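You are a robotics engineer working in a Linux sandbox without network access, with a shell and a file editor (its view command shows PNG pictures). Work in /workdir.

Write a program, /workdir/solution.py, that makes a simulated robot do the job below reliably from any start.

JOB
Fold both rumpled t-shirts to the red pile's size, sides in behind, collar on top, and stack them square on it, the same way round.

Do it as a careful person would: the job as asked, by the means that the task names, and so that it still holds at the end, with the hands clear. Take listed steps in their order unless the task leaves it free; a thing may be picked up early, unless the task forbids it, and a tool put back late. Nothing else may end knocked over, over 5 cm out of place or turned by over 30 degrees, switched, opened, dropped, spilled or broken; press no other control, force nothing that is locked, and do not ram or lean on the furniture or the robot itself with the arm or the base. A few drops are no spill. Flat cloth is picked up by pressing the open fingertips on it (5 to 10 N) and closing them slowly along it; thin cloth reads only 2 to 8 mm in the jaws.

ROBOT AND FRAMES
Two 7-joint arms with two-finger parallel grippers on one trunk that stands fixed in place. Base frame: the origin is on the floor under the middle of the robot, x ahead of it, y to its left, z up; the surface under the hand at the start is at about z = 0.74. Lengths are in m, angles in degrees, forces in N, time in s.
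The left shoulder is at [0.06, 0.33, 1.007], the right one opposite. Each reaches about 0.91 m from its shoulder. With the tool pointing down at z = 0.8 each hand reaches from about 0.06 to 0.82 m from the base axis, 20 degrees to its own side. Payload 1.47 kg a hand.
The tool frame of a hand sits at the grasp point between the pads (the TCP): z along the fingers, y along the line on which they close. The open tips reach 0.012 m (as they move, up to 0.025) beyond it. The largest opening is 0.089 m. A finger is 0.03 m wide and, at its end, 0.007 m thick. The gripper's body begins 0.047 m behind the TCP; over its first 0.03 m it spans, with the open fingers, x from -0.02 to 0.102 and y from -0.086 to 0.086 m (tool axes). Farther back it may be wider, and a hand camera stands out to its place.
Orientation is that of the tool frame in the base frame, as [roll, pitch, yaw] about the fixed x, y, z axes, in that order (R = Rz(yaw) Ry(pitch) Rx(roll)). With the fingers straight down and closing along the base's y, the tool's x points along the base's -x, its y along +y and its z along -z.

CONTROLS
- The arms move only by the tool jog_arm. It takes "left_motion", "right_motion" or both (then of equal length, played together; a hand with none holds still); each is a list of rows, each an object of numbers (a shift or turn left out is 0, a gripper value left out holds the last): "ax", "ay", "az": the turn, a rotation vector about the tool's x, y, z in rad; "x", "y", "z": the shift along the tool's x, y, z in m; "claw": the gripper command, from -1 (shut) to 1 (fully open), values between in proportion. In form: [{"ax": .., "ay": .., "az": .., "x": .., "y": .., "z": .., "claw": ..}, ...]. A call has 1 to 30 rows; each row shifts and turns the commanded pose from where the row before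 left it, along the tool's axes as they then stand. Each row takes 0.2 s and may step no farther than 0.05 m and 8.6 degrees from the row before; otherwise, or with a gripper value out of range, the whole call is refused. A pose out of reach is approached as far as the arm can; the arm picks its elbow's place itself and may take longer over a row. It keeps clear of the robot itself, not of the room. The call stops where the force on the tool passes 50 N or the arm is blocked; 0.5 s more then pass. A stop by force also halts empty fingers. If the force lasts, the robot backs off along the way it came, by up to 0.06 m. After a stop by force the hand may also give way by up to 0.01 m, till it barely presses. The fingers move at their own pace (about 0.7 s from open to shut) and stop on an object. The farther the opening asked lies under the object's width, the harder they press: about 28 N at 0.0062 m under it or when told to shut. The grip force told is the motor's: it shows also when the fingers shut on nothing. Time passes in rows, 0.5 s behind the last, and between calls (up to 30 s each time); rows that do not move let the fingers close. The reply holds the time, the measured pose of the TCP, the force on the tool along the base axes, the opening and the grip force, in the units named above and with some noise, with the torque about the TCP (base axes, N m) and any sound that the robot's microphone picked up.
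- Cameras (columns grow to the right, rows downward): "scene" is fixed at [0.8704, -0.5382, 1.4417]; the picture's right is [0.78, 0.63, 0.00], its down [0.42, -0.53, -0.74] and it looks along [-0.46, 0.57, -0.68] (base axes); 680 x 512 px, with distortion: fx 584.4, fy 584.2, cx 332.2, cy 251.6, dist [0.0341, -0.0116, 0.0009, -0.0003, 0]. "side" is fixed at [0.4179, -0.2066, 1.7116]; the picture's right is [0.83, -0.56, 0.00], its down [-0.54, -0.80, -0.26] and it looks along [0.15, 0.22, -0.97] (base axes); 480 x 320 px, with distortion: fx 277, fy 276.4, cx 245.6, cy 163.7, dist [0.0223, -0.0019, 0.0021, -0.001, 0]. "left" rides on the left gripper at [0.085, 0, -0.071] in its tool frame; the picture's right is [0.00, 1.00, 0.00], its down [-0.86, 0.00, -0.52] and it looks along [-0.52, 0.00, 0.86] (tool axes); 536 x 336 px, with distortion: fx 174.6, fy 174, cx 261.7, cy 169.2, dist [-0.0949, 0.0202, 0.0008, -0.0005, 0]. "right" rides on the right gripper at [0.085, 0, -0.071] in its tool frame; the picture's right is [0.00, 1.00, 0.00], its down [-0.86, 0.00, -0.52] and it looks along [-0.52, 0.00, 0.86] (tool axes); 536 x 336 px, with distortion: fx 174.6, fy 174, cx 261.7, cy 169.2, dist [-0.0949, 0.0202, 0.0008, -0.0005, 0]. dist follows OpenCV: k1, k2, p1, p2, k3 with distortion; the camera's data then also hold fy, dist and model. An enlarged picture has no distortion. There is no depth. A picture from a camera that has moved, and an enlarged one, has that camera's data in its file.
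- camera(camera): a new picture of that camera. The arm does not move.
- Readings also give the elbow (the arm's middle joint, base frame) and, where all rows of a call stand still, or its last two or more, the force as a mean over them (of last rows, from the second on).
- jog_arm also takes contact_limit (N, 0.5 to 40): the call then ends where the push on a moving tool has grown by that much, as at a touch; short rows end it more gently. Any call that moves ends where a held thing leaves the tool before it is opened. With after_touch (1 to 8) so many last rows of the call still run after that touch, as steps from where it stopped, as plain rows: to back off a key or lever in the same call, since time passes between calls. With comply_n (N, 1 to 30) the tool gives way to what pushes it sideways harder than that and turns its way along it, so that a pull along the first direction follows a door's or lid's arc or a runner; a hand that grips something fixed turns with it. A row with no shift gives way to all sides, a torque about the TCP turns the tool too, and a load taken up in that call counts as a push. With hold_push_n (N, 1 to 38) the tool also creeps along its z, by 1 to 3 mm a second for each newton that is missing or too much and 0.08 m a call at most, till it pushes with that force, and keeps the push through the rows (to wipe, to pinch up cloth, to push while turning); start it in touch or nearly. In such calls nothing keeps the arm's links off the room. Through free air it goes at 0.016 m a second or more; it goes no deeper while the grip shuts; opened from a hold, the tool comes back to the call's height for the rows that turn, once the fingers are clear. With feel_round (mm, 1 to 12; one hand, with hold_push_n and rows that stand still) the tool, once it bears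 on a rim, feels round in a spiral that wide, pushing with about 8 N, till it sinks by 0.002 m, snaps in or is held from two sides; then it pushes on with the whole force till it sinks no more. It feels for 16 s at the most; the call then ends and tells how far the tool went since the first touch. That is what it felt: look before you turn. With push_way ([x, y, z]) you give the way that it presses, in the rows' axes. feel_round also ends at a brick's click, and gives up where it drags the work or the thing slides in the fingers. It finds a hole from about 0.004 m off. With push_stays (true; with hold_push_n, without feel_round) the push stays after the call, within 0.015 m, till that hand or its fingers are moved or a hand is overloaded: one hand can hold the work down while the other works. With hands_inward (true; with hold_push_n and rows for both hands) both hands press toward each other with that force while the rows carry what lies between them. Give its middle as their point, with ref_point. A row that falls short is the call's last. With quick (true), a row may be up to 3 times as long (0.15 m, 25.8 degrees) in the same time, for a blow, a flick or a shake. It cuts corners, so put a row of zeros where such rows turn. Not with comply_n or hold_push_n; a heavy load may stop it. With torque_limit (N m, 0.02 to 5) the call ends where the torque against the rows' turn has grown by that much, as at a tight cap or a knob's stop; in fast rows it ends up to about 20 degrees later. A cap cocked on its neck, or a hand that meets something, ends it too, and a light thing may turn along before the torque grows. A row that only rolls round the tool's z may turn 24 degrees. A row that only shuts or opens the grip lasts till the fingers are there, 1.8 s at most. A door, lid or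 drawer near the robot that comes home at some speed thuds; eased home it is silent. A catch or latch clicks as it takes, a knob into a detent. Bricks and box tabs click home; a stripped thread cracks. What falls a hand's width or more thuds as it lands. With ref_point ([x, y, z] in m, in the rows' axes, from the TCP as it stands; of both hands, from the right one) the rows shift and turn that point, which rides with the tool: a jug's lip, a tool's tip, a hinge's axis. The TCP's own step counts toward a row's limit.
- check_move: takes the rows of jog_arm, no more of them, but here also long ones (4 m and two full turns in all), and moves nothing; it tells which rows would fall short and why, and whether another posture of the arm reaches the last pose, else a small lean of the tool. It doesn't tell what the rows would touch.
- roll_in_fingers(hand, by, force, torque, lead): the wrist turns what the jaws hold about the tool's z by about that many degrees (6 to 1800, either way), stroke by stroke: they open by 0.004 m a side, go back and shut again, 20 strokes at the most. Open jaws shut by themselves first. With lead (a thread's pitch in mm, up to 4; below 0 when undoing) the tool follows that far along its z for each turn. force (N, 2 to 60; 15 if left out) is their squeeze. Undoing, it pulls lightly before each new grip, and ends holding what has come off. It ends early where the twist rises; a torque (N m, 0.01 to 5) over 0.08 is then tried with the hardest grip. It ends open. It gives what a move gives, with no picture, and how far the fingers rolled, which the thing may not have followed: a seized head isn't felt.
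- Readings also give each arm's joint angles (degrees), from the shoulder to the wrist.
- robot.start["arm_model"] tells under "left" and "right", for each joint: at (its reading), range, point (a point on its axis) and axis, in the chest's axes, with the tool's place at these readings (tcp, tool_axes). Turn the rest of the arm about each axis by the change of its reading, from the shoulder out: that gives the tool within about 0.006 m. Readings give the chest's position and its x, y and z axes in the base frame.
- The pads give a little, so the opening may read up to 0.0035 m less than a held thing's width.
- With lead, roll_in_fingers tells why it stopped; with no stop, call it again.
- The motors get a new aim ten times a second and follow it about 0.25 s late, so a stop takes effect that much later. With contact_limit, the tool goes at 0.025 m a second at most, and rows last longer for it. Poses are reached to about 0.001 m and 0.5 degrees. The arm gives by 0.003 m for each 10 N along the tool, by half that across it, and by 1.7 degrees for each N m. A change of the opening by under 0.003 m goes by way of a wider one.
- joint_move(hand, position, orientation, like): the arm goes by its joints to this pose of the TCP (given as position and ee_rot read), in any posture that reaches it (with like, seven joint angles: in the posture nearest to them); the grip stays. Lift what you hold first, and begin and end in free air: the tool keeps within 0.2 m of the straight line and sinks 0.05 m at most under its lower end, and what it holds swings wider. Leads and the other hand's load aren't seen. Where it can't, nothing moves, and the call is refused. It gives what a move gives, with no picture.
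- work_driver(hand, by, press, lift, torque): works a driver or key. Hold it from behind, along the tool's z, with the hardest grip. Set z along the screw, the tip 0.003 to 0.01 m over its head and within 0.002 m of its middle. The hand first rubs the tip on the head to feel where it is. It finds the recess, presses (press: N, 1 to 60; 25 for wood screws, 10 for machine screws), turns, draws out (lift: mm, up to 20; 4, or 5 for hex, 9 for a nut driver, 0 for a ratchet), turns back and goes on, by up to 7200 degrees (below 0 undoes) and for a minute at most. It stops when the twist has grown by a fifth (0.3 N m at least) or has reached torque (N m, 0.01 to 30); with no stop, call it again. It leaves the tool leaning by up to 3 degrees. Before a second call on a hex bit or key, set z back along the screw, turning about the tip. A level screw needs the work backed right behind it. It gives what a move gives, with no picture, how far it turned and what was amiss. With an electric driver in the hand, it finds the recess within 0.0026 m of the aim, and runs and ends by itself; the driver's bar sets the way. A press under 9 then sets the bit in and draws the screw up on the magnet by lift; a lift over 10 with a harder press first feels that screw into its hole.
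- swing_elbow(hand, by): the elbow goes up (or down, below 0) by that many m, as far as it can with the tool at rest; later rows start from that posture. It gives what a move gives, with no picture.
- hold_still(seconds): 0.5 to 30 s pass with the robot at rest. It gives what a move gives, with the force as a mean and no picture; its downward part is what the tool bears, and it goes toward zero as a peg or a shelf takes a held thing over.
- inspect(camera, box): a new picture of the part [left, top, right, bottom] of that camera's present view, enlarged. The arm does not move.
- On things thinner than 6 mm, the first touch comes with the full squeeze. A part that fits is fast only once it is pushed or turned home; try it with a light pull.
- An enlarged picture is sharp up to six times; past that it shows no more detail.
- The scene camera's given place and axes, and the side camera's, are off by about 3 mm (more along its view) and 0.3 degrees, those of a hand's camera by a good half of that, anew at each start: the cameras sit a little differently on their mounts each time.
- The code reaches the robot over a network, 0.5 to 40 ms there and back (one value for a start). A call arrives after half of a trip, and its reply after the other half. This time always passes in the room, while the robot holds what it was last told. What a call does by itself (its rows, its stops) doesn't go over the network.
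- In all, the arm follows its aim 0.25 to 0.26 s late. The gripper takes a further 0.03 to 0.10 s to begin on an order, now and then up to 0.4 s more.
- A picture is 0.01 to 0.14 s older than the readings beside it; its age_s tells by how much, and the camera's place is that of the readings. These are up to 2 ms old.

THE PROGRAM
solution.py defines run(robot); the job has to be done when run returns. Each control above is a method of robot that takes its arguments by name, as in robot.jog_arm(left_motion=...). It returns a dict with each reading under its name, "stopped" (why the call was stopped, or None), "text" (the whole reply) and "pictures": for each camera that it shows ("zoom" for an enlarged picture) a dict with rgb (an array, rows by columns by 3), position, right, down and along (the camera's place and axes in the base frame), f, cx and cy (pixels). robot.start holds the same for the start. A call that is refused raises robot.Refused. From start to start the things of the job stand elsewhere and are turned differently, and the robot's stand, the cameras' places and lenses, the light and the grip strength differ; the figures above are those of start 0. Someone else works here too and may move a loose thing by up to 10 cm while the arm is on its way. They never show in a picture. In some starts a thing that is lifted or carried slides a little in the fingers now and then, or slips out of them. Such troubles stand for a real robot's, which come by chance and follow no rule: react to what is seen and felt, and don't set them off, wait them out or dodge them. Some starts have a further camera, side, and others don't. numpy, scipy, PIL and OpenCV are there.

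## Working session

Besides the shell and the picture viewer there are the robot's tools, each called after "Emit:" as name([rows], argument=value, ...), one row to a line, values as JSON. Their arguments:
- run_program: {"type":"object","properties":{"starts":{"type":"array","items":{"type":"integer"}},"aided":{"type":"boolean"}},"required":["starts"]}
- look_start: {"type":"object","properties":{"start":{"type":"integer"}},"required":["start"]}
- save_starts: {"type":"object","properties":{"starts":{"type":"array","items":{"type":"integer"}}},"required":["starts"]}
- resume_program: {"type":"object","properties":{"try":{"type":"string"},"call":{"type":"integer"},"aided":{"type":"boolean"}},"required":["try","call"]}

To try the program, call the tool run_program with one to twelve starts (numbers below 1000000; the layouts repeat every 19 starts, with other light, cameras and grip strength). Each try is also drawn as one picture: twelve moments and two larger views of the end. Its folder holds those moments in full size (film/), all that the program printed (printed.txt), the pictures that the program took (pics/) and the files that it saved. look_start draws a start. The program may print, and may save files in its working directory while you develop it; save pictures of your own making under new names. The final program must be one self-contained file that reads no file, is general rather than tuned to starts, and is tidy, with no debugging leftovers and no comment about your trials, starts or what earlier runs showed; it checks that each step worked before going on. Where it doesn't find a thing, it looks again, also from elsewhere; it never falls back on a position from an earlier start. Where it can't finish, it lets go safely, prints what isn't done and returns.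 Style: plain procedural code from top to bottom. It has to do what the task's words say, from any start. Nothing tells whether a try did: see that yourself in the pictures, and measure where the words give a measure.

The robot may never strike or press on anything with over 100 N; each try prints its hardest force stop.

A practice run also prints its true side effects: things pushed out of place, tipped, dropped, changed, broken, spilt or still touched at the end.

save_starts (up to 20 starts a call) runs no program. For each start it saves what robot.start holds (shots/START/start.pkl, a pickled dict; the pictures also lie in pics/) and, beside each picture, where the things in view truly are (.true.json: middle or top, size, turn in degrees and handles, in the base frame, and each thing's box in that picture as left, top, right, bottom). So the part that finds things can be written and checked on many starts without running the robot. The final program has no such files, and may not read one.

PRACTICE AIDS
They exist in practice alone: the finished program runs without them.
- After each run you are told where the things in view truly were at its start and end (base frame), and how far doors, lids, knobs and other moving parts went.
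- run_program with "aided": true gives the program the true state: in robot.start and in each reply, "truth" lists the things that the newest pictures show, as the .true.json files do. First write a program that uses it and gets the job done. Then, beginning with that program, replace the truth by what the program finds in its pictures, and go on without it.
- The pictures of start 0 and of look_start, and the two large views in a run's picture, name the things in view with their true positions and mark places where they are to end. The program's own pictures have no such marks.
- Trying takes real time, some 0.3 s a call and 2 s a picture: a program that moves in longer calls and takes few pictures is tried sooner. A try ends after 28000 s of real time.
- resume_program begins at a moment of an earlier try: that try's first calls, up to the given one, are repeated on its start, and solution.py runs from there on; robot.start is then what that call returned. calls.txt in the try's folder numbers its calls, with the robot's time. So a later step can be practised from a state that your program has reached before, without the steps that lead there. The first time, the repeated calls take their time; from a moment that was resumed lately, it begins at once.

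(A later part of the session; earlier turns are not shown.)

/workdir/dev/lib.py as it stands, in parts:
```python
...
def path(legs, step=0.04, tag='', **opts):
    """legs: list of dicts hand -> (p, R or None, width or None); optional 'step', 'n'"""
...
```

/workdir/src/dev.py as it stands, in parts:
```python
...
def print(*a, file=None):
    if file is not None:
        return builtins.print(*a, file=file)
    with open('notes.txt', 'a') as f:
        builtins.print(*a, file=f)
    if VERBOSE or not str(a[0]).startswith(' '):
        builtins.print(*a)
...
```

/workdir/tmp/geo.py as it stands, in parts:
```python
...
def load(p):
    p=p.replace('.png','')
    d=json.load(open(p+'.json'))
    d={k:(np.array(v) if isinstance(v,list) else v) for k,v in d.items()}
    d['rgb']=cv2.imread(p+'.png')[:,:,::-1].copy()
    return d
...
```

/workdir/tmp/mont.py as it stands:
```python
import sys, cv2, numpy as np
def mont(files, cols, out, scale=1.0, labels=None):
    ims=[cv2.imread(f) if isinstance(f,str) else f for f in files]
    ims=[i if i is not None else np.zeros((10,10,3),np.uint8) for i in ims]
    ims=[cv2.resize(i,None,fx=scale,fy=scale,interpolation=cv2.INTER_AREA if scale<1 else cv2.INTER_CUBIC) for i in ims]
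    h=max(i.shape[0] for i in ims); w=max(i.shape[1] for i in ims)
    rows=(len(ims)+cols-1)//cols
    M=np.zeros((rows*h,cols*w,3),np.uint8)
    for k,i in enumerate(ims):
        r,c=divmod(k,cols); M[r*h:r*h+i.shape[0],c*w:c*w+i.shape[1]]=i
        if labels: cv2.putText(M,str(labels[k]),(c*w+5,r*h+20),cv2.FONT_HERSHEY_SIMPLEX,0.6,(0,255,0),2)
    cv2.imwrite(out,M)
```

```bash
cd /workdir; cat -n src/main.py | sed -n 430,860p
```

```text
   430	            raise Setback('the %s hand missed the cloth' % hand)
   431	
   432	
   433	def let_go(robot):
   434	    """Lays down whatever is held, opens both hands and takes them up and apart."""
   435	    at = {hand: spot_of(hand) for hand in HANDS}
   436	    drop = max([at[hand][2] - 0.09 for hand in HANDS if holding(hand)] + [0])
   437	    drag = min(drop, max(min(at[hand][0] for hand in HANDS) - table['edge'] - 0.05, 0), 0.25)
   438	    low = {hand: shifted(at[hand], x=-drag, height=-drop if holding(hand) and drop else 0.015) for hand in HANDS}
   439	    high = {hand: shifted(low[hand], height=max(0.2 - low[hand][2], 0)) for hand in HANDS}
   440	    gap = np.clip(0.3 - (high['left'][1] - high['right'][1]), 0, 0.4)
   441	    apart = {'left': shifted(high['left'], y=gap), 'right': high['right'], 'opening': OPEN}
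   442	    for leg in (low, dict(low, opening=0.04), high, apart):
   443	        try:
   444	            move(robot, leg)
   445	        except Setback:
   446	            continue
   447	
   448	
   449	def recover(robot, step, setback):
   450	    print('%s: %s.' % (step, setback))
   451	    let_go(robot)
   452	
   453	
   454	# ---------------------------------------------------------------- looking
   455	
   456	def take_picture(robot, hand):
   457	    return command(robot, 'camera', camera=hand)['pictures'][hand]
   458	
   459	
   460	def look(robot, centre):
   461	    """A picture of a place from high above, by the hand on that side; the other hand is parked."""
   462	    hand = 'left' if centre[1] > 0.12 else 'right'
   463	    lean = np.clip(13.5 + heading([0.57, centre[0] - 0.56]), 0, 22)
   464	    fly(robot, OTHER[hand], PARKED[OTHER[hand]])
   465	    fly(robot, hand, [0.5, np.clip(centre[1], -0.58, 0.25), 0.455, 0, lean, 0])
   466	    return hand, take_picture(robot, hand)
   467	
   468	
   469	def find(robot, kinds, height, expected):
   470	    """An enlarged top view of a thing and its outline; looks from elsewhere if it is not where it is expected."""
   471	    for centre in (expected, (0.6, -0.2), (0.5, 0.25), (0.5, -0.5), (0.4, -0.2)):
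   472	        hand, picture = look(robot, centre)
   473	        ring = outline(top_view(picture, height), kinds, expected)
   474	        if ring is not None and np.linalg.norm((middle(ring) - centre) * [1, 0.5]) > 0.05:
   475	            hand, picture = look(robot, middle(ring))
   476	            ring = outline(top_view(picture, height), kinds, middle(ring))
   477	        if ring is None:
   478	            continue
   479	        u, v, _ = project(picture, np.c_[ring, np.full(len(ring), TABLE + height)])
   480	        box = np.clip([u.min() - 22, v.min() - 22, u.max() + 22, v.max() + 22], 0, picture['rgb'].shape[1::-1] * 2)
   481	        view = top_view(command(robot, 'inspect', camera=hand, box=box.astype(int).tolist())['pictures']['zoom'], height)
   482	        ring = outline(view, kinds, middle(ring))
   483	        if ring is not None:
   484	            return dict(view, kinds=kinds), ring
   485	    raise Setback('the %s thing is nowhere to be seen' % kinds[-1])
   486	
   487	
   488	def drift(robot, hand, view, point):
   489	    """How far the outline under a hovering hand has shifted since an earlier view of it."""
   490	    now = top_view(take_picture(robot, hand), view['height'])
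   491	    patch, seen = (sample(image, point, unit(0), unit(90), (-0.07, 0.07), (-0.07, 0.07))
   492	                   for image in (mask_of(now, view['kinds'], 5), now['seen']))
   493	    field = sample(mask_of(view, view['kinds'], 5), point, unit(0), unit(90), (-0.115, 0.115), (-0.115, 0.115))
   494	    match = cv2.matchTemplate(field, patch, cv2.TM_CCOEFF_NORMED, mask=(seen > 0.99).astype('f4'))
   495	    match = np.nan_to_num(match, posinf=0, neginf=0)
   496	    shifts = 0.045 - RES * np.indices(match.shape).reshape(2, -1).T
   497	    best = np.argmax(match.ravel() - np.linalg.norm(shifts, axis=1))
   498	    print('   drift', hand, np.round(point, 3), np.round(shifts[best], 4), 'match %.2f' % match.flat[best])  #D
   499	    if match.flat[best] < 0.7 or abs(shifts[best]).max() > 0.04:
   500	        raise Setback('the thing has moved')
   501	    return shifts[best]
   502	
   503	
   504	def take_hold(robot, view, spots, opening):
   505	    """Brings the hands over their spots, makes sure that the cloth is still there, and pinches it."""
   506	    watcher = 'right' if 'right' in spots else 'left'
   507	    for hand in sorted(spots, key=lambda hand: hand != watcher):
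   508	        fly(robot, hand, shifted(spots[hand], height=0.13 if hand == watcher else 0.1))
   509	    shift = drift(robot, watcher, view, spots[watcher][:2])
   510	    pinch(robot, {hand: shifted(spot, *shift) for hand, spot in spots.items()}, opening)
   511	
   512	
   513	def work_area(robot, pile):
   514	    """Where a shirt can be laid out between table edge, basket and pile: the x of its near side and the y of its hem."""
   515	    basket = find(robot, ('basket',), BASKET_RIM, SHIRTS['yellow'])[1]
   516	    near = max(table['edge'] + 0.035, 0.41)
   517	    left_limit = basket[abs(basket[:, 0] - near - 0.13) < 0.15, 1].min(initial=0.3)
   518	    right_limit = pile['ring'][:, 1].max() + SHIRT_LENGTH
   519	    hem = min(max(0.03, right_limit + 0.04), left_limit - np.clip(0.42 * (left_limit - right_limit), 0.015, 0.03))
   520	    print('   area: edge %.3f hem %.3f between %.3f %.3f' % (table['edge'], hem, right_limit, left_limit))  #D
   521	    return {'near': max(near, 0.41 + (hem - 0.03) / 2), 'hem': hem, 'spare': max(hem - right_limit - 0.012, 0),
   522	            'size': pile['size'], 'basket': cv2.convexHull(basket.astype('f4'))}
   523	
   524	
   525	# ---------------------------------------------------------------- folding
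   526	
   527	def hang_up(robot, view, hem, shoulder, floor, area):
   528	    """Lifts the shirt by hem (left hand) and shoulder (right hand) and pulls it taut, collar to the right."""
   529	    swing = wrap(-90 - heading(shoulder - hem))
   530	    yaw = (heading(shoulder - hem) + 130) % 180 - 130 if abs(swing) < 45 else (heading(shoulder - hem) + 90) % 180 - 90
   531	    points = {'left': hem, 'right': shoulder}
   532	    spots = {hand: pinch_spot(hand, points[hand], floor, yaw, inward=unit(heading(points[OTHER[hand]] - points[hand])))
   533	             for hand in HANDS}
   534	    if abs(swing) < 45:
   535	        take_hold(robot, view, spots, 0.045)
   536	    else:
   537	        # The nearer hand goes first and steps aside, since the other arm has to pass over it.
   538	        first, second = sorted(HANDS, key=lambda hand: points[hand][0])
   539	        x, y = points[first]
   540	        waiting = {'left': [x + 0.25, y + 0.15, 0.32, 0, 0, 0],
   541	                   'right': [np.interp(y, (-0.37, -0.27), (0.26, 0.38)), y - 0.27, 0.29, -20, 0, 0]}
   542	        fly(robot, second, waiting[second])
   543	        take_hold(robot, view, {first: spots[first]}, 0.045)
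   544	        aside = points[second] + 0.95 * turned(points[first] - points[second], 30 * np.sign(swing))
   545	        move(robot, {first: shifted(spots[first], height=0.08)},
   546	             {first: [*aside, 0.1, yaw + 30 * np.sign(swing), 0, 15 * np.sign(swing)]})
   547	        take_hold(robot, view, {second: spots[second]}, 0.045)
   548	
   549	    left, right = spot_of('left'), spot_of('right')
   550	    centre, line, span = (left + right)[:2] / 2, heading(right - left), min(np.linalg.norm((right - left)[:3]), 0.33)
   551	    goal = np.array([area['near'] + 0.29, area['hem'] - 0.018 - 0.165])
   552	    yaw += swing
   553	    legs = []
   554	    for part, height in ((0.15, 0.18), (0.5, 0.34), (1, 0.4)):
   555	        half = unit(line + part * wrap(-90 - line)) * (span + part * (0.33 - span)) / 2
   556	        legs.append({hand: [*centre + part * (goal - centre) + side * half, height,
   557	                            *spot[3:] + part * ([yaw, 12, 0] - spot[3:])]
   558	                     for hand, spot, side in (('left', left, -1), ('right', right, 1))})
   559	    move(robot, *legs, step=0.048)
   560	    move(robot, {'right': shifted(spot_of('right'), y=-0.075)}, step=0.004, contact_limit=1.2)
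   561	    print('   span %.3f' % np.linalg.norm((spot_of('left') - spot_of('right'))[:3]), readings['left_width'], readings['right_width'])  #D
   562	    dev_shot(robot)  #D
   563	    return yaw
   564	
   565	
   566	def lay_out(robot, yaw, area):
   567	    """Lays the hanging shirt down toward the robot, so that the held side ends as its near edge."""
   568	    span = np.linalg.norm((spot_of('left') - spot_of('right'))[:3])
   569	    loose = max(HELD_LENGTH - span, 0)      # cloth that sticks out beyond the hands, to be kept off the basket
   570	    left_y = area['hem'] - 0.018 - loose - min(1.5 * loose, area['spare'])
   571	    right_y = left_y - span + 0.004
   572	
   573	    def both(left_x, right_x, height, lean=20, **more):
   574	        return dict(left=[area['near'] + left_x, left_y, height, yaw, 25, 0],
   575	                    right=[area['near'] + right_x, right_y + right_x / 80, height, yaw, lean, 0], **more)
   576	    move(robot, both(0.32, 0.37, 0.36, 25), both(0.3, 0.31, 0.28, 25), both(0.1, 0.1, 0.08), both(0.035, 0.035, 0.018),
   577	         both(0.015, 0.015, 0.012), both(0.011, 0.011, 0.013, opening=0.025, rows=2), both(-0.015, -0.015, 0.04, 15),
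   578	         {'left': [0.45, left_y + 0.06, 0.2, yaw * 0.7, 0, 0], 'right': [0.48, right_y, 0.2, yaw * 0.7, 0, 0], 'opening': OPEN})
   579	
   580	
   581	def spread_face_down(robot, name, area):
   582	    """Hangs and lays the shirt until it lies flat and face down with its near side folded in.
   583	
   584	    Hung by the fold line of its far side it turns over; hung by its near edge it only falls flat anew.
   585	    """
   586	    expected, laid, far_side = SHIRTS[name], False, True
   587	    for _ in range(10):
   588	        try:
   589	            view, ring = find(robot, (name,), 0.006, expected)
   590	            expected = middle(ring)
   591	            if laid and np.ptp(ring[:, 1]) > 0.9 * SHIRT_LENGTH:
   592	                parts = laid_parts(view, ring)
   593	                if parts['neat'] and not parts['face_up']:
   594	                    return view, parts
   595	                far_side = parts['far_side_flat'] or not far_side
   596	                hem, shoulder = laid_holds(parts, far_side)
   597	            else:
   598	                hem, shoulder = rumpled_holds(view, ring)
   599	            in_basket = cv2.pointPolygonTest(area['basket'], expected.tolist(), False) > 0
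   600	            print('  hang', name, np.round(hem, 3), np.round(shoulder, 3), in_basket)  #D
   601	            yaw = hang_up(robot, view, hem, shoulder, BASKET_FLOOR * in_basket, area)
   602	            lay_out(robot, yaw, area)
   603	            expected, laid = (area['near'] + 0.15, area['hem'] - SHIRT_LENGTH / 2), True
   604	        except Setback as setback:
   605	            recover(robot, 'Spreading the %s shirt' % name, setback)
   606	    raise Setback('it would not lie flat')
   607	
   608	
   609	def fold_far_side(robot, view, parts, width):
   610	    """Folds the far side in by cuff and hem corner, narrower at the collar, where the shirt spreads when it is carried."""
   611	    hem_end = np.array([parts['near'] + width - 0.007, parts['hem_corner'][1]])
   612	    slant = np.clip(heading(hem_end - parts['far_tip'] - [0.021, 0]) - 90, -3.5, 0)
   613	    turn, fold = parts['turn'] + slant, turned(hem_end, -slant)[0]
   614	    points = {'left': turned(parts['hem_corner'] + [-0.003, -0.018], -slant), 'right': turned(parts['cuff'] + [-0.007, 0.01], -slant)}
   615	    take_hold(robot, view, {hand: pinch_spot(hand, turned(points[hand], turn), 0, turn - 90) for hand in HANDS}, 0.03)
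   616	    radius = {hand: points[hand][0] - fold - 0.013 for hand in HANDS}
   617	
   618	    def both(out, up, lean, back=0.0, lift=0.005, **more):
   619	        return dict({hand: [*turned([fold + out * radius[hand] - back, points[hand][1]], turn),
   620	                            up * radius[hand] + lift + higher, turn - 90, min(lean, most_lean), 0]
   621	                     for hand, higher, most_lean in (('left', 0, 25), ('right', 0.008, 16))}, **more)
   622	    move(robot, both(0.6, 0.68, 0), both(-0.3, 0.77, 25), both(-1, 0, 25, lift=0.014),
   623	         both(-1, 0, 25, 0.004, 0.015, opening=0.025, rows=2), both(-1, 0, 20, 0.03, 0.045), both(-1, 0, 0, 0, 0.18, opening=OPEN))
   624	
   625	
   626	def fold_in_half(robot, view, ring, depth):
   627	    """Rolls the collar end over onto the hem by its two corners, low, so that the sides stay folded."""
   628	    turn, flat = squared(ring)
   629	    near, far = x_range(flat, flat[:, 1].min() + 0.06)
   630	    starts = {hand: np.array([x, flat[abs(flat[:, 0] - x) < 0.035, 1].min() + depth])
   631	              for hand, x in (('left', near + 0.018), ('right', far - 0.015))}
   632	    hem = flat[:, 1].max() - depth
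   633	    sideways = np.mean(x_range(flat, hem - 0.025)) - (near + far) / 2
   634	    ends = {hand: np.array([starts[hand][0] + sideways, hem]) for hand in HANDS}
   635	    # The right hand is tilted so that its finger beside the cloth reaches the table.
   636	    take_hold(robot, view, {'left': pinch_spot('left', turned(starts['left'], turn), 0, turn - 45, 32),
   637	                            'right': pinch_spot('right', turned(starts['right'], turn), 0, turn) + [0, 0, 0, 0, 0, 2]}, 0.04)
   638	
   639	    def both(part, height, left_yaw, left_lean, on=0.0, **more):
   640	        left, right = (turned(starts[hand] + part * (ends[hand] - starts[hand]) + [0.013, on], turn) for hand in HANDS)
   641	        right = within_reach('right', np.array([*right, height, turn, 0, -16 * min(1, 1.5 * part)]))
   642	        return dict(left=[*left, height, turn + left_yaw, left_lean + right[4], -25 + 5 * part], right=right, **more)
   643	    move(robot, both(0.1, 0.063, -35, 24), both(0.3, 0.09, -5, 26), both(0.55, 0.09, 32, 24), both(0.7, 0.09, 40, 18),
   644	         both(0.9, 0.054, 40, 13), both(1, 0.022, 40, 12), both(1, 0.023, 40, 12, 0.004, opening=0.025, rows=2),
   645	         both(1, 0.07, 40, 12, 0.03),
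   646	         {'left': [near + 0.03, hem + 0.19, 0.2, 30, 0, -10], 'right': [far + 0.02, hem - 0.08, 0.2, 0, 0, 0], 'opening': OPEN})
   647	
   648	
   649	def measure(robot, name, expected, height):
   650	    """A view of a shirt that is being folded, its outline, and its length and width."""
   651	    view, ring = find(robot, (name,), height, expected)
   652	    flat = squared(ring)[1]
   653	    print('   size', name, np.round(np.ptp(flat, axis=0), 3), 'fill %.2f' % (cv2.contourArea(flat.astype('f4')) / np.prod(np.ptp(flat, axis=0))))  #D
   654	    return view, ring, np.ptp(flat, axis=0)[::-1]
   655	
   656	
   657	def fold_shirt(robot, name, area):
   658	    """Folds a shirt where it lies and returns its outline."""
   659	    view, parts = spread_face_down(robot, name, area)
   660	    dev_stop(robot, name, 'spread', parts)  #D
   661	    centre = (area['near'] + 0.1, area['hem'] - SHIRT_LENGTH / 2)
   662	    for _ in range(4):
   663	        try:
   664	            fold_far_side(robot, view, parts, area['size'][1])
   665	        except Setback as setback:
   666	            recover(robot, 'Folding the side of the %s shirt' % name, setback)
   667	        view, ring, size = measure(robot, name, centre, 0.008)
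   668	        if size[1] < area['size'][1] + 0.04:
   669	            break
   670	        parts = laid_parts(view, ring)
   671	    else:
   672	        raise Setback('its second side would not fold in')
   673	    for depth in (0.021, 0.028, 0.034):
   674	        try:
   675	            fold_in_half(robot, view, ring, depth)
   676	        except Setback as setback:
   677	            recover(robot, 'Folding the %s shirt in half' % name, setback)
   678	        view, ring, size = measure(robot, name, (centre[0], centre[1] + 0.1), 0.012)
   679	        if size[0] < area['size'][0] + 0.06:
   680	            return ring
   681	    raise Setback('it would not fold in half')
   682	
   683	
   684	# ---------------------------------------------------------------- stacking
   685	
   686	def first_sight_of_pile(robot):
   687	    view, ring = find(robot, ('red',), PILE_HEIGHT, (0.5, -0.55))
   688	    turn = (cv2.minAreaRect(ring.astype('f4'))[2] + 45) % 90 - 45
   689	    flat = turned(ring, -turn)
   690	    return {'kinds': ('red',), 'height': PILE_HEIGHT, 'view': view, 'ring': ring, 'turn': turn,
   691	            'size': np.ptp(flat, axis=0), 'middle': turned((flat.min(0) + flat.max(0)) / 2, turn)}
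   692	
   693	
   694	def follow_pile(robot, pile, expected):
   695	    """Brings the pile's place and turn up to date by its outline, with whatever lies on it."""
   696	    view, ring = find(robot, pile['kinds'], pile['height'], expected)
   697	    turn = turn_between(pile['ring'], ring)
   698	    pile.update(view=view, ring=ring, turn=pile['turn'] + turn,
   699	                middle=middle(ring) + turned(pile['middle'] - middle(pile['ring']), turn))
   700	    print('   pile', np.round(pile['middle'], 3), '%.1f' % pile['turn'], 'expected', np.round(expected, 3))  #D
   701	
   702	
   703	def push_pile(robot, pile, goal, goal_turn):
   704	    """One push with the open fingertips, low on the side of the pile that faces away from the goal."""
   705	    side = round(wrap(heading(goal - pile['middle']) - pile['turn']) / 90)
   706	    normal = unit(pile['turn'] + 90 * side)
   707	    way = unit(heading(normal) + np.clip(wrap(heading(goal - pile['middle']) - heading(normal)), -32, 32))
   708	    behind = way * (pile['size'][1 if side % 2 else 0] / 2 + 0.012) / (way @ normal)
   709	    touch, end = pile['middle'] - behind, pile['middle'] + way * ((goal - pile['middle']) @ normal) / (way @ normal) - behind
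   710	    yaw = 90 * (side % 2)
   711	    lean = normal * (8 if side in (0, 1) else 12)
   712	
   713	    def spot(point, height, turn):
   714	        return [*point, height, yaw + turn, *lean]
   715	    start = touch - 0.04 * normal
   716	    fly(robot, 'right', spot(start, 0.22, pile['turn']))
   717	    if abs(drift(robot, 'right', pile['view'], touch) @ normal) > 0.03:
   718	        raise Setback('the pile has moved')
   719	    move(robot, {'right': spot(start, pile['height'] + 0.02, pile['turn']), 'opening': OPEN})
   720	    touched = move(robot, {'right': spot(start, PUSH_HEIGHT, pile['turn'])}, contact_limit=4)
   721	    if touched and spot_of('right')[2] > PUSH_HEIGHT + 0.005:
   722	        raise Setback('something is in the way beside the pile')
   723	    pile.setdefault('home', (pile['middle'], pile['turn']))
   724	    move(robot, {'right': spot(touch, PUSH_HEIGHT, pile['turn'])}, {'right': spot(end, PUSH_HEIGHT, goal_turn)}, step=0.02)
   725	    move(robot, {'right': spot(end - 0.035 * normal, 0, goal_turn)}, {'right': spot(end - 0.035 * normal, 0.16, goal_turn)})
   726	
   727	
   728	def slide_pile(robot, pile, goal, goal_turn, tolerance=0.02):
   729	    for _ in range(5):
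   730	        if np.linalg.norm(pile['middle'] - goal) < tolerance:
   731	            return
   732	        try:
   733	            push_pile(robot, pile, goal, goal_turn)
   734	            expected = goal
   735	        except Setback as setback:
   736	            recover(robot, 'Sliding the pile', setback)
   737	            expected = pile['middle']
   738	        follow_pile(robot, pile, expected)
   739	    if np.linalg.norm(pile['middle'] - goal) > 0.035:
   740	        raise Setback('the pile would not slide into place')
   741	
   742	
   743	def return_pile(robot, pile):
   744	    """Slides the pile back to where it stood; the long push comes last and goes straight, which keeps it from turning."""
   745	    place, turn = pile['home']
   746	    slide_pile(robot, pile, np.array([place[0], pile['middle'][1]]), turn, 0.014)
   747	    slide_pile(robot, pile, place, turn, 0.016)
   748	
   749	
   750	def pick_up_folded(robot, name, expected):
   751	    """Pinches the folded shirt at both ends of its fold; tells its turn and its length beyond the hands."""
   752	    for _ in range(3):
   753	        view, ring = find(robot, (name,), 0.012, expected)
   754	        turn, flat = squared(ring)
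   755	        near, far = x_range(flat, flat[:, 1].min() + 0.04)
   756	        left = np.array([near + 0.018, y_range(flat, near + 0.022)[0] + 0.01])
   757	        right = np.array([far - 0.015, y_range(flat, far - 0.022)[0] + 0.01])
   758	        try:
   759	            take_hold(robot, view, {'left': pinch_spot('left', turned(left, turn), 0.002, turn, 24),
   760	                                    'right': pinch_spot('right', turned(right, turn), 0.003, turn)}, 0.05)
   761	            return turn, flat[:, 1].max() - (left[1] + right[1]) / 2
   762	        except Setback as setback:
   763	            recover(robot, 'Picking up the %s shirt' % name, setback)
   764	    raise Setback('it could not be picked up')
   765	
   766	
   767	def lay_on_pile(robot, turn, length, pile):
   768	    """Lifts the folded shirt by its fold, turns it and lays it on the pile, collar away from the robot."""
   769	    left, right = (spot_of(hand)[:2] for hand in HANDS)
   770	    held, half = (left + right) / 2, np.linalg.norm(right - left) / 2
   771	
   772	    def both(point, height, yaw, left_lean, right_lean, **more):
   773	        return dict(left=[*point - half * unit(yaw), height, yaw, *left_lean],
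   774	                    right=[*point + half * unit(yaw), height, yaw, *right_lean], **more)
   775	    away, yaw, top = unit(pile['turn']), pile['turn'] - 90, pile['height']
   776	    fold = pile['middle'] - away * (length - 0.01) / 2
   777	    move(robot, both(held + [0, 0.03], 0.1, turn, (20, -20), (0, 0)),
   778	         both(held + [0.02, 0.1], 0.2, -25, (12, -25), (0, 5)),
   779	         both(held + [0.04, 0.1], top + length + 0.02, -60, (5, -22), (5, 5)),
   780	         both(fold + away * (length + 0.005), top + length + 0.015, yaw, (10, -20), (15, 5)))
   781	    dev_shot(robot)  #D
   782	    move(robot, both(fold + away * length * 0.97, top + length - 0.035, yaw, (20, -20), (20, 5)),
   783	         both(fold + away * length * 0.4, top + length * 0.48, yaw, (22, -20), (22, 5)),
   784	         both(fold + away * 0.008, top + 0.015, yaw, (22, -20), (20, 5)),
   785	         both(fold + away * 0.004, top + 0.016, yaw, (22, -20), (20, 5), opening=0.035, rows=2),
   786	         both(fold - away * 0.025, top + 0.055, yaw, (22, -20), (15, 5)),
   787	         {'left': [0.42, fold[1] + 0.3, 0.25, -60, 0, 0], 'right': [0.48, fold[1] - 0.09, 0.25, -60, 0, 0], 'opening': OPEN})
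   788	
   789	
   790	def overhang(pile, name):
   791	    """How far the top shirt's farthest edge lies off the matching edge of the pile."""
   792	    ring = outline(pile['view'], (name,), pile['middle'])
   793	    if ring is None:
   794	        return np.inf
   795	    flat = turned(ring - pile['middle'], -pile['turn'])
   796	    print('   stacked', name, np.round(flat.min(0), 3), np.round(flat.max(0), 3), 'middle', np.round(middle(flat), 3))  #D
   797	    return abs(np.r_[-flat.min(0), flat.max(0)] - np.tile(pile['size'], 2) / 2).max()
   798	
   799	
   800	def stack_shirt(robot, name, ring, pile):
   801	    """Fetches the pile to the folded shirt and lays the shirt on it."""
   802	    follow_pile(robot, pile, pile['middle'])
   803	    slide_pile(robot, pile, np.array([max(0.49, table['edge'] + 0.12), ring[:, 1].min() - 0.165]), 0)
   804	    lay_on_pile(robot, *pick_up_folded(robot, name, middle(ring)), pile)
   805	    pile.update(kinds=pile['kinds'] + (name,), height=pile['height'] + LAYER)
   806	    pile['view'], pile['ring'] = find(robot, pile['kinds'], pile['height'], pile['middle'])
   807	    if overhang(pile, name) > 0.035:
   808	        print('Not done: the %s shirt does not lie square on the pile.' % name)
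   809	
   810	
   811	def run(robot):
   812	    readings.update(robot.start)
   813	    to_do, pile = list(SHIRTS), {}
   814	    try:
   815	        fly(robot, 'right', PARKED['right'])
   816	        table['edge'] = table_edge(look(robot, SHIRTS['cream'])[1])
   817	        pile = first_sight_of_pile(robot)
   818	        for name in SHIRTS:
   819	            if 'home' in pile:
   820	                slide_pile(robot, pile, np.array([pile['middle'][0], pile['home'][0][1]]), pile['home'][1])
   821	            ring = fold_shirt(robot, name, work_area(robot, pile))
   822	            stack_shirt(robot, name, ring, pile)
   823	            to_do.remove(name)
   824	    except (Setback, robot.Refused) as setback:
   825	        let_go(robot)
   826	        print('Not done: folding and stacking the %s shirt (%s).' % (' and the '.join(to_do), setback))
   827	    try:
   828	        if 'home' in pile:
   829	            return_pile(robot, pile)
   830	        fly(robot, 'right', PARKED['right'])
   831	    except (Setback, robot.Refused) as setback:
   832	        let_go(robot)
   833	        print('Not done: putting the pile back in its place (%s).' % setback)
```

```bash
cd /workdir; ls; ls runs 2>/dev/null | tail -30; cat tmp/ed.py; cat src/dev.py; cat dev/build.sh; cat tmp/geo.py
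```

```text
dev
pics
runs
shots
solution.py
src
start0
tmp
033_start777531
033_start810007
033_start813796
033_start861635
033_start923196
033_start925549
034_start10023
034_start200026
034_start264
034_start312016
034_start319961
034_start400007
034_start448327
034_start500013
034_start700023
034_start777531
034_start810007
034_start813796
035_start102237
035_start183160
035_start2460
035_start327665
035_start47753
035_start587457
035_start605866
035_start716412
035_start732179
035_start827229
035_start916905
035_start947899
import re
P='/workdir/src/main.py'
s = open(P).read()
def rep(a, b):
    global s
    assert s.count(a) == 1, (s.count(a), a)
    s = s.replace(a, b)
def func(name, text):
    global s
    m = re.search(r'^def %s\(.*?(?=\n\n\n|\Z)' % name, s, re.S | re.M)
    assert m, name
    s = s[:m.start()] + text.strip('\n') + s[m.end():]
    if not s.endswith('\n'): s += '\n'
def save(): open(P,'w').write(s)


import time
T0 = time.time()
def dev_log(name, arguments, r):
    n = max([len(v) for k, v in arguments.items() if k.endswith('_motion')], default=0)
    s = '%s %s t=%.1f real=%.0f' % (name, n or arguments.get('hand', arguments.get('camera')), r.get('t', -1), time.time() - T0)
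    if name in ('jog_arm', 'joint_move'):
        for h in HANDS:
            s += '\n    %s %s F=%s w=%.4f q=%s' % (h[0], np.round(spot_of(h), 3).tolist(), r[h + '_contact_force'], r[h + '_width'], np.round(r[h + '_joint angles']).astype(int).tolist())
        for l in r['text'].split('\n'):
            if l and not l.startswith(('t:', 'left_', 'right_', 'chest')) and 'joints allow' not in l and 'stops so far' not in l:
                s += '\n    ! ' + l
                if 'contact_limit' not in arguments: print('   !', l[:200])
    with open('log.txt', 'a') as f:
        print(s, file=f)

def dev_shot(robot):
    robot.camera(camera='scene')

def dev_stop(robot, name, stage, parts):
    pass

import builtins
def print(*a, file=None):
    if file is not None:
        return builtins.print(*a, file=file)
    with open('notes.txt', 'a') as f:
        builtins.print(*a, file=f)
    if VERBOSE or not str(a[0]).startswith(' '):
        builtins.print(*a)
VERBOSE = False
#!/bin/bash
# dev/build.sh [final]  ; extra dev code on stdin when called with "-"
cd /workdir
if [ "$1" = final ]; then grep -v '#D$' src/main.py > solution.py
else cat src/main.py src/dev.py > solution.py; [ "$1" = - ] && cat >> solution.py; fi
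python3 -c "import solution"; date
import json, cv2, numpy as np, sys
sys.path.insert(0,'/workdir/tmp')
from mont import mont
def load(p):
    p=p.replace('.png','')
    d=json.load(open(p+'.json'))
    d={k:(np.array(v) if isinstance(v,list) else v) for k,v in d.items()}
    d['rgb']=cv2.imread(p+'.png')[:,:,::-1].copy()
    return d
def project(c,P):
    D=P-c['position']
    z=D@c['along']; x=D@c['right']/z; y=D@c['down']/z
    bad=(z<0.01)|(x*x+y*y>4.5)
    if 'dist' in c:
        k1,k2,p1,p2,k3=c['dist']; r2=x*x+y*y; g=1+k1*r2+k2*r2*r2+k3*r2**3
        x,y=x*g+2*p1*x*y+p2*(r2+2*x*x), y*g+p1*(r2+2*y*y)+2*p2*x*y
    u=c['f']*x+c['cx']; v=c.get('fy',c['f'])*y+c['cy']
    return np.where(bad,-1,u),np.where(bad,-1,v)
def top(c,x0,x1,y0,y1,z=0.745,res=0.001,grid=0.05):
    # picture up = +x, picture left = +y (the robot's view)
    xs=np.arange(x1,x0,-res); ys=np.arange(y1,y0,-res)
    X,Y=np.meshgrid(xs,ys,indexing='ij')
    u,v=project(c,np.stack([X,Y,np.full_like(X,z)],-1))
    im=cv2.remap(c['rgb'][:,:,::-1].copy(),u.astype('f4'),v.astype('f4'),cv2.INTER_CUBIC)
    if grid:
        o=im.copy()
        for x in np.arange(np.ceil(x0/grid)*grid,x1,grid):
            r=int(round((x1-x)/res)); cv2.line(o,(0,r),(im.shape[1],r),(255,255,0),1)
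        for y in np.arange(np.ceil(y0/grid)*grid,y1,grid):
            q=int(round((y1-y)/res)); cv2.line(o,(q,0),(q,im.shape[0]),(255,255,0),1)
        im=cv2.addWeighted(o,0.25,im,0.75,0)
        for x in np.arange(np.ceil(x0/grid)*grid,x1,grid):
            r=int(round((x1-x)/res)); cv2.putText(im,'%.2f'%x,(0,r),cv2.FONT_HERSHEY_SIMPLEX,0.35,(0,255,255),1)
        for y in np.arange(np.ceil(y0/grid)*grid,y1,grid):
            q=int(round((y1-y)/res)); cv2.putText(im,'%.2f'%y,(q-12,10),cv2.FONT_HERSHEY_SIMPLEX,0.35,(0,255,255),1)
    return im
```

```bash
cd /workdir; tail -40 runs/035_start827229/notes.txt; ls runs/035_start827229 runs/035_start827229/pics | head -120; cat runs/035_start827229/calls.txt | tail -50 | cut -c1-150
```

```text
   drift left [0.684 0.199] [-0.0015 -0.003 ] match 0.95
   pressed [(0.006, 6.1)]
   widths [0.004]
   span 0.399 0.004 0.0035
   neckline 0.16
   far side: slants 0.000 0.002 cuff 0.081 True
   laid: turn -0.0 length 0.451 width 0.258 near 0.416 hem 0.030 tips [[0.031, 0.006], [0.138, 0.0]] cuff [0.339 0.099] up False neat True
   drift right [ 0.749 -0.312] [-0.0015 -0.0015] match 0.99
   pressed [(0.0024, 4.2), (0.0023, 5.8)]
   widths [0.0025, 0.0025]
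   size yellow [0.185 0.449] fill 0.85
   drift right [ 0.57  -0.399] [ 0.     -0.0015] match 1.00
   pressed [(0.0044, 4.8), (0.0026, 5.6)]
   widths [0.0028, 0.0034]
   size yellow [0.182 0.219] fill 0.88
   pile [ 0.5  -0.58] 1.8 expected [ 0.499 -0.58 ]
   drift right [ 0.504 -0.682] [0.     0.0015] match 1.00
   pile [ 0.487 -0.347] 4.8 expected [ 0.49 -0.35]
   drift right [ 0.595 -0.166] [0.0015 0.0015] match 0.98
   pressed [(0.0038, 6.4), (0.0055, 4.1)]
   widths [0.0064, 0.0075]
   stacked yellow [-0.111 -0.099] [0.11  0.095] middle [-0.001  0.   ]
   drift right [ 0.368 -0.347] [0.0015 0.    ] match 0.99
   pile [ 0.524 -0.344] 5.8 expected [ 0.516 -0.347]
   drift right [ 0.527 -0.241] [-0.0225  0.0285] match 0.96
Sliding the pile: the pile has moved.
   pile [ 0.524 -0.345] 5.8 expected [ 0.524 -0.344]
   drift right [ 0.527 -0.242] [-0.0225  0.0285] match 0.95
Sliding the pile: the pile has moved.
   pile [ 0.523 -0.345] 5.8 expected [ 0.524 -0.345]
   drift right [ 0.526 -0.242] [-0.0225  0.03  ] match 0.95
Sliding the pile: the pile has moved.
   pile [ 0.524 -0.344] 5.8 expected [ 0.523 -0.345]
   drift right [ 0.527 -0.241] [-0.0225  0.0285] match 0.95
Sliding the pile: the pile has moved.
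   pile [ 0.524 -0.345] 5.8 expected [ 0.524 -0.344]
   drift right [ 0.527 -0.242] [-0.0225  0.0285] match 0.94
Sliding the pile: the pile has moved.
   pile [ 0.524 -0.345] 5.8 expected [ 0.524 -0.345]
Not done: putting the pile back in its place (the pile would not slide into place).
runs/035_start827229:
calls.txt
film
film.png
log.txt
notes.txt
pics
printed.txt
solution.py

runs/035_start827229/pics:
000_left.json
000_left.png
000_right.json
000_right.png
000_scene.json
000_scene.png
000_side.json
000_side.png
005_right.json
005_right.png
007_right.json
007_right.png
008_zoom.json
008_zoom.png
012_left.json
012_left.png
013_zoom.json
013_zoom.png
016_right.json
016_right.png
019_right.json
019_right.png
020_zoom.json
020_zoom.png
023_left.json
023_left.png
036_right.json
036_right.png
049_scene.json
049_scene.png
054_right.json
054_right.png
055_zoom.json
055_zoom.png
059_right.json
059_right.png
075_scene.json
075_scene.png
080_right.json
080_right.png
081_zoom.json
081_zoom.png
085_right.json
085_right.png
099_right.json
099_right.png
100_zoom.json
100_zoom.png
104_right.json
104_right.png
117_right.json
117_right.png
118_zoom.json
118_zoom.png
120_right.json
120_right.png
121_zoom.json
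121_zoom.png
124_right.json
124_right.png
131_right.json
131_right.png
132_zoom.json
132_zoom.png
134_right.json
134_right.png
135_zoom.json
135_zoom.png
139_right.json
139_right.png
154_scene.json
154_scene.png
158_right.json
158_right.png
159_zoom.json
159_zoom.png
162_right.json
162_right.png
169_right.json
169_right.png
170_zoom.json
170_zoom.png
173_left.json
173_left.png
174_zoom.json
174_zoom.png
175_left.json
175_left.png
176_zoom.json
176_zoom.png
179_right.json
179_right.png
189_left.json
189_left.png
201_scene.json
201_scene.png
205_right.json
205_right.png
206_zoom.json
206_zoom.png
210_right.json
210_right.png
222_right.json
222_right.png
223_zoom.json
223_zoom.png
226_right.json
226_right.png
238_right.json
254 376.1 s jog_arm
255 376.8 s jog_arm
256 377.5 s joint_move
257 379.6 s joint_move
258 379.6 s camera
259 379.6 s inspect
260 381.7 s joint_move
261 381.7 s camera
262 382.4 s jog_arm
263 383.6 s jog_arm
264 384.3 s jog_arm
265 385.6 s jog_arm
266 386.3 s joint_move
267 388.3 s joint_move
268 388.3 s camera
269 388.4 s inspect
270 390.4 s joint_move
271 390.4 s camera
272 391.2 s jog_arm
273 392.4 s jog_arm
274 393.1 s jog_arm
275 394.3 s jog_arm
276 395.0 s joint_move
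277 397.2 s joint_move
278 397.2 s camera
279 397.2 s inspect
280 399.3 s joint_move
281 399.3 s camera
282 400.0 s jog_arm
283 401.2 s jog_arm
284 401.9 s jog_arm
285 403.1 s jog_arm
286 403.9 s joint_move
287 405.9 s joint_move
288 405.9 s camera
289 406.0 s inspect
290 408.0 s joint_move
291 408.0 s camera
292 408.8 s jog_arm
293 410.0 s jog_arm
294 410.7 s jog_arm
295 411.9 s jog_arm
296 412.6 s joint_move
297 414.6 s joint_move
298 414.6 s camera
299 414.7 s inspect
300 415.5 s jog_arm
301 416.7 s jog_arm
302 417.4 s jog_arm
303 418.6 s jog_arm
```

```bash
cd /workdir; cat > tmp/pdrift.py <<'EOF'
import sys, glob, re, os, numpy as np, cv2
sys.path.insert(0,'/workdir/tmp'); sys.path.insert(0,'/workdir')
from geo import load
ns={}
exec(''.join(l for l in open('/workdir/src/main.py') if not l.rstrip().endswith('#D')), ns)
def dr(now, view, kinds, point):
    sample, unit, mask_of = ns['sample'], ns['unit'], ns['mask_of']
    patch, seen = (sample(image, point, unit(0), unit(90), (-0.07, 0.07), (-0.07, 0.07)) for image in (mask_of(now, kinds, 5), now['seen']))
    field = sample(mask_of(view, kinds, 5), point, unit(0), unit(90), (-0.115, 0.115), (-0.115, 0.115))
    match = np.nan_to_num(cv2.matchTemplate(field, patch, cv2.TM_CCOEFF_NORMED, mask=(seen > 0.99).astype('f4')), posinf=0, neginf=0)
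    shifts = 0.045 - 0.0015 * np.indices(match.shape).reshape(2, -1).T
    best = np.argmax(match.ravel() - np.linalg.norm(shifts, axis=1))
    return '%s %.2f' % (np.round(shifts[best],4), match.flat[best])
for run in sorted(glob.glob('runs/'+sys.argv[1])):
    notes=open(run+'/notes.txt').read().split('\n')
    ns['table']['edge']=float(re.search(r'edge ([\d.]+)','\n'.join(notes)).group(1))
    pics=sorted(glob.glob(run+'/pics/*_right.png')+glob.glob(run+'/pics/*_zoom.png'))
    hov=[]; z=None
    for p in pics[1:]:
        if 'zoom' in p: z=p; continue
        import json
        pos=json.load(open(p[:-4]+'.json'))['position']
        if pos[2]<1.15: hov.append((p,z,pos[2]))
    n=0; k=0; print(run)
    for l in notes:
        if 'stacked' in l: n+=1
        if l.startswith('   drift right'):
            p,z,h=hov[k]; k+=1
            if h>1.02:
                point=np.array([float(v) for v in re.search(r'\[(.*?)\]',l).group(1).split()])
                kinds=('red','cream','yellow')[:n+1]; H=0.042+0.018*n
                now,view=ns['top_view'](load(p),H),ns['top_view'](load(z),H)
                print('  ',n,point,'all',dr(now,view,kinds,point),'| top',dr(now,view,kinds[-1:],point), os.path.basename(p))
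EOF
python3 tmp/pdrift.py '035_*'
```

```text
runs/035_start102237
   0 [ 0.391 -0.725] all [ 0.     -0.0075] 1.00 | top [ 0.     -0.0075] 1.00 144_right.png
   0 [ 0.346 -0.282] all [-0.006  -0.0015] 0.99 | top [-0.006  -0.0015] 0.99 155_right.png
   1 [ 0.495 -0.234] all [-0.015   0.0195] 0.94 | top [-0.0045  0.0045] 0.96 193_right.png
   1 [ 0.499 -0.723] all [ 0.    -0.003] 1.00 | top [ 0.    -0.003] 1.00 281_right.png
   2 [ 0.608 -0.336] all [0.009 0.003] 0.97 | top [0.009  0.0045] 0.97 312_right.png
   2 [ 0.41  -0.234] all [-0.012   0.0255] 0.97 | top [0.0015 0.006 ] 0.96 322_right.png
runs/035_start183160
   0 [ 0.664 -0.676] all [-0.003  0.   ] 0.99 | top [-0.003  0.   ] 0.99 126_right.png
   0 [ 0.665 -0.299] all [ 0.0165 -0.003 ] 0.97 | top [ 0.0165 -0.003 ] 0.97 136_right.png
   1 [ 0.524 -0.252] all [0.0015 0.0015] 0.94 | top [0.0015 0.0015] 0.94 172_right.png
   1 [ 0.547 -0.674] all [0.     0.0015] 0.99 | top [0.     0.0015] 0.99 259_right.png
   2 [ 0.396 -0.362] all [-0.0045  0.    ] 0.97 | top [0.006 0.   ] 0.98 289_right.png
   2 [ 0.624 -0.262] all [-0.003   0.0195] 0.98 | top [0. 0.] 0.98 299_right.png
runs/035_start2460
   0 [ 0.382 -0.576] all [-0.003  -0.0015] 1.00 | top [-0.003  -0.0015] 1.00 125_right.png
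   0 [ 0.346 -0.21 ] all [-0.0045  0.    ] 0.99 | top [-0.0045  0.    ] 0.99 136_right.png
   1 [ 0.497 -0.16 ] all [-0.0015  0.009 ] 0.92 | top [0.006  0.0015] 0.95 172_right.png
   1 [ 0.479 -0.577] all [ 0.0015 -0.0015] 0.99 | top [0. 0.] 0.99 262_right.png
   2 [ 0.602 -0.24 ] all [ 0.009  -0.0015] 0.84 | top [0.009 0.006] 0.96 294_right.png
   2 [ 0.41  -0.134] all [0.0045 0.0255] 0.96 | top [-0.0015  0.006 ] 0.98 304_right.png
runs/035_start327665
   0 [ 0.391 -0.727] all [ 0.    -0.003] 1.00 | top [ 0.    -0.003] 1.00 126_right.png
   1 [ 0.471 -0.244] all [-0.021  0.018] 0.96 | top [0.     0.0105] 0.98 164_right.png
   1 [ 0.469 -0.727] all [0. 0.] 1.00 | top [0. 0.] 1.00 252_right.png
   2 [ 0.601 -0.345] all [0.03   0.0195] 0.85 | top [0.009  0.0045] 0.97 287_right.png
   2 [ 0.601 -0.345] all [ 0.036  -0.0075] 0.85 | top [0.009  0.0045] 0.96 298_right.png
   2 [ 0.601 -0.345] all [ 0.036  -0.0075] 0.84 | top [0.0105 0.003 ] 0.96 308_right.png
   2 [ 0.6   -0.344] all [ 0.036 -0.009] 0.84 | top [0.009  0.0045] 0.96 319_right.png
   2 [ 0.601 -0.344] all [ 0.03   -0.0285] 0.82 | top [0.009  0.0045] 0.96 329_right.png
   2 [ 0.411 -0.242] all [-0.006  0.027] 0.94 | top [ 0.003 -0.003] 0.96 339_right.png
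runs/035_start47753
   0 [ 0.389 -0.728] all [-0.0015 -0.003 ] 0.98 | top [-0.0015 -0.003 ] 0.98 123_right.png
   0 [ 0.345 -0.364] all [-0.006  -0.0015] 0.99 | top [-0.006  -0.0015] 0.99 133_right.png
   1 [ 0.497 -0.283] all [-0.018  0.012] 0.86 | top [ 0.0045 -0.0015] 0.95 172_right.png
   1 [ 0.502 -0.727] all [0.     0.0015] 1.00 | top [0.     0.0015] 1.00 258_right.png
   2 [ 0.608 -0.39 ] all [0.009  0.0135] 0.95 | top [0.009  0.0105] 0.96 290_right.png
   2 [ 0.414 -0.291] all [-0.0315  0.0195] 0.90 | top [ 0.0045 -0.003 ] 0.95 300_right.png
runs/035_start587457
   0 [ 0.388 -0.682] all [-0.0015 -0.0015] 1.00 | top [-0.0015 -0.0015] 1.00 125_right.png
   0 [ 0.346 -0.341] all [-0.0045  0.    ] 0.99 | top [-0.0045  0.    ] 0.99 135_right.png
   1 [ 0.499 -0.255] all [0.     0.0075] 0.92 | top [0. 0.] 0.93 170_right.png
   1 [ 0.501 -0.68 ] all [0. 0.] 1.00 | top [0. 0.] 1.00 259_right.png
   2 [ 0.607 -0.361] all [0.0165 0.006 ] 0.97 | top [0.015  0.0045] 0.96 296_right.png
   2 [ 0.422 -0.252] all [-0.018  0.024] 0.96 | top [0.0015 0.003 ] 0.98 306_right.png
runs/035_start605866
   0 [ 0.531 -0.725] all [-0.0015 -0.003 ] 0.99 | top [-0.0015 -0.003 ] 0.99 117_right.png
   1 [ 0.496 -0.274] all [-0.003   0.0105] 0.94 | top [-0.003  0.009] 0.95 152_right.png
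   1 [ 0.494 -0.726] all [0. 0.] 0.99 | top [0. 0.] 0.99 237_right.png
   2 [ 0.37  -0.394] all [-0.0075 -0.003 ] 0.96 | top [ 0.0015 -0.0015] 0.98 268_right.png
   2 [ 0.651 -0.383] all [0.012  0.0015] 0.92 | top [0.0135 0.    ] 0.96 278_right.png
   2 [ 0.518 -0.292] all [-0.0135  0.024 ] 0.96 | top [0. 0.] 0.95 288_right.png
runs/035_start716412
   0 [ 0.397 -0.726] all [-0.0015 -0.003 ] 0.99 | top [-0.0015 -0.003 ] 0.99 125_right.png
   0 [ 0.344 -0.275] all [-0.006  0.   ] 0.99 | top [-0.006  0.   ] 0.99 135_right.png
   1 [ 0.502 -0.237] all [-0.0135  0.0105] 0.95 | top [0.003 0.003] 0.96 169_right.png
   1 [ 0.504 -0.725] all [0.0015 0.0015] 0.99 | top [0.0015 0.0015] 0.99 256_right.png
   2 [ 0.61  -0.342] all [ 0.009  -0.0015] 0.93 | top [0.0105 0.    ] 0.93 290_right.png
   2 [ 0.423 -0.237] all [0.0015 0.021 ] 0.91 | top [0.0075 0.003 ] 0.95 300_right.png
runs/035_start732179
   0 [ 0.531 -0.631] all [0. 0.] 0.99 | top [0. 0.] 0.99 136_right.png
   1 [ 0.494 -0.219] all [0.0045 0.0195] 0.86 | top [0.003  0.0105] 0.89 169_right.png
   1 [ 0.487 -0.63 ] all [0.     0.0015] 1.00 | top [0.     0.0015] 1.00 251_right.png
   2 [ 0.364 -0.319] all [-0.003  0.   ] 0.98 | top [0.0015 0.    ] 0.97 284_right.png
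   2 [ 0.531 -0.214] all [0.03 0.03] 0.87 | top [0.003 0.006] 0.98 294_right.png
runs/035_start827229
   0 [ 0.528 -0.679] all [ 0.     -0.0015] 0.99 | top [ 0.     -0.0015] 0.99 124_right.png
   1 [ 0.494 -0.24 ] all [-0.012   0.0165] 0.93 | top [0.0015 0.006 ] 0.93 162_right.png
   1 [ 0.504 -0.682] all [0.     0.0015] 1.00 | top [0.     0.0015] 1.00 245_right.png
   2 [ 0.368 -0.347] all [0.0015 0.    ] 0.98 | top [0.0015 0.    ] 0.96 278_right.png
   2 [ 0.527 -0.241] all [-0.0225  0.0285] 0.95 | top [0.    0.006] 0.97 288_right.png
   2 [ 0.527 -0.242] all [-0.0225  0.0285] 0.94 | top [0.0015 0.006 ] 0.96 298_right.png
   2 [ 0.526 -0.242] all [-0.0225  0.03  ] 0.94 | top [-0.0015  0.006 ] 0.96 309_right.png
   2 [ 0.527 -0.241] all [-0.0225  0.0285] 0.95 | top [0.    0.006] 0.97 319_right.png
   2 [ 0.527 -0.242] all [-0.0225  0.0285] 0.93 | top [0.0015 0.006 ] 0.96 329_right.png
runs/035_start916905
   0 [ 0.456 -0.676] all [ 0.    -0.003] 1.00 | top [ 0.    -0.003] 1.00 158_right.png
   1 [ 0.477 -0.229] all [-0.0045  0.0165] 0.93 | top [0.003  0.0105] 0.98 195_right.png
   1 [ 0.468 -0.674] all [ 0.0015 -0.0015] 0.99 | top [ 0.0015 -0.0015] 0.99 280_right.png
   2 [ 0.485 -0.235] all [0.     0.0255] 0.92 | top [0.0135 0.0015] 0.96 315_right.png
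runs/035_start947899
   0 [ 0.378 -0.685] all [ 0.     -0.0015] 0.99 | top [ 0.     -0.0015] 0.99 125_right.png
   0 [ 0.345 -0.366] all [-0.0045 -0.0015] 0.99 | top [-0.0045 -0.0015] 0.99 135_right.png
   1 [ 0.497 -0.269] all [-0.006   0.0225] 0.93 | top [0.009  0.0015] 0.97 173_right.png
   1 [ 0.505 -0.686] all [0. 0.] 1.00 | top [0. 0.] 1.00 260_right.png
   2 [ 0.613 -0.357] all [0.018  0.0015] 0.98 | top [0.0165 0.006 ] 0.98 290_right.png
   2 [ 0.411 -0.258] all [-0.0075  0.0315] 0.94 | top [0.012  0.0075] 0.97 300_right.png
   2 [ 0.41  -0.259] all [-0.009   0.0315] 0.95 | top [0.0135 0.009 ] 0.97 310_right.png
   2 [ 0.41  -0.258] all [-0.006   0.0315] 0.93 | top [0.0135 0.0075] 0.96 321_right.png
   2 [ 0.41  -0.258] all [-0.006   0.0315] 0.94 | top [0.012  0.0075] 0.96 331_right.png
   2 [ 0.41  -0.258] all [-0.009   0.0315] 0.94 | top [0.0105 0.0075] 0.96 341_right.png
```

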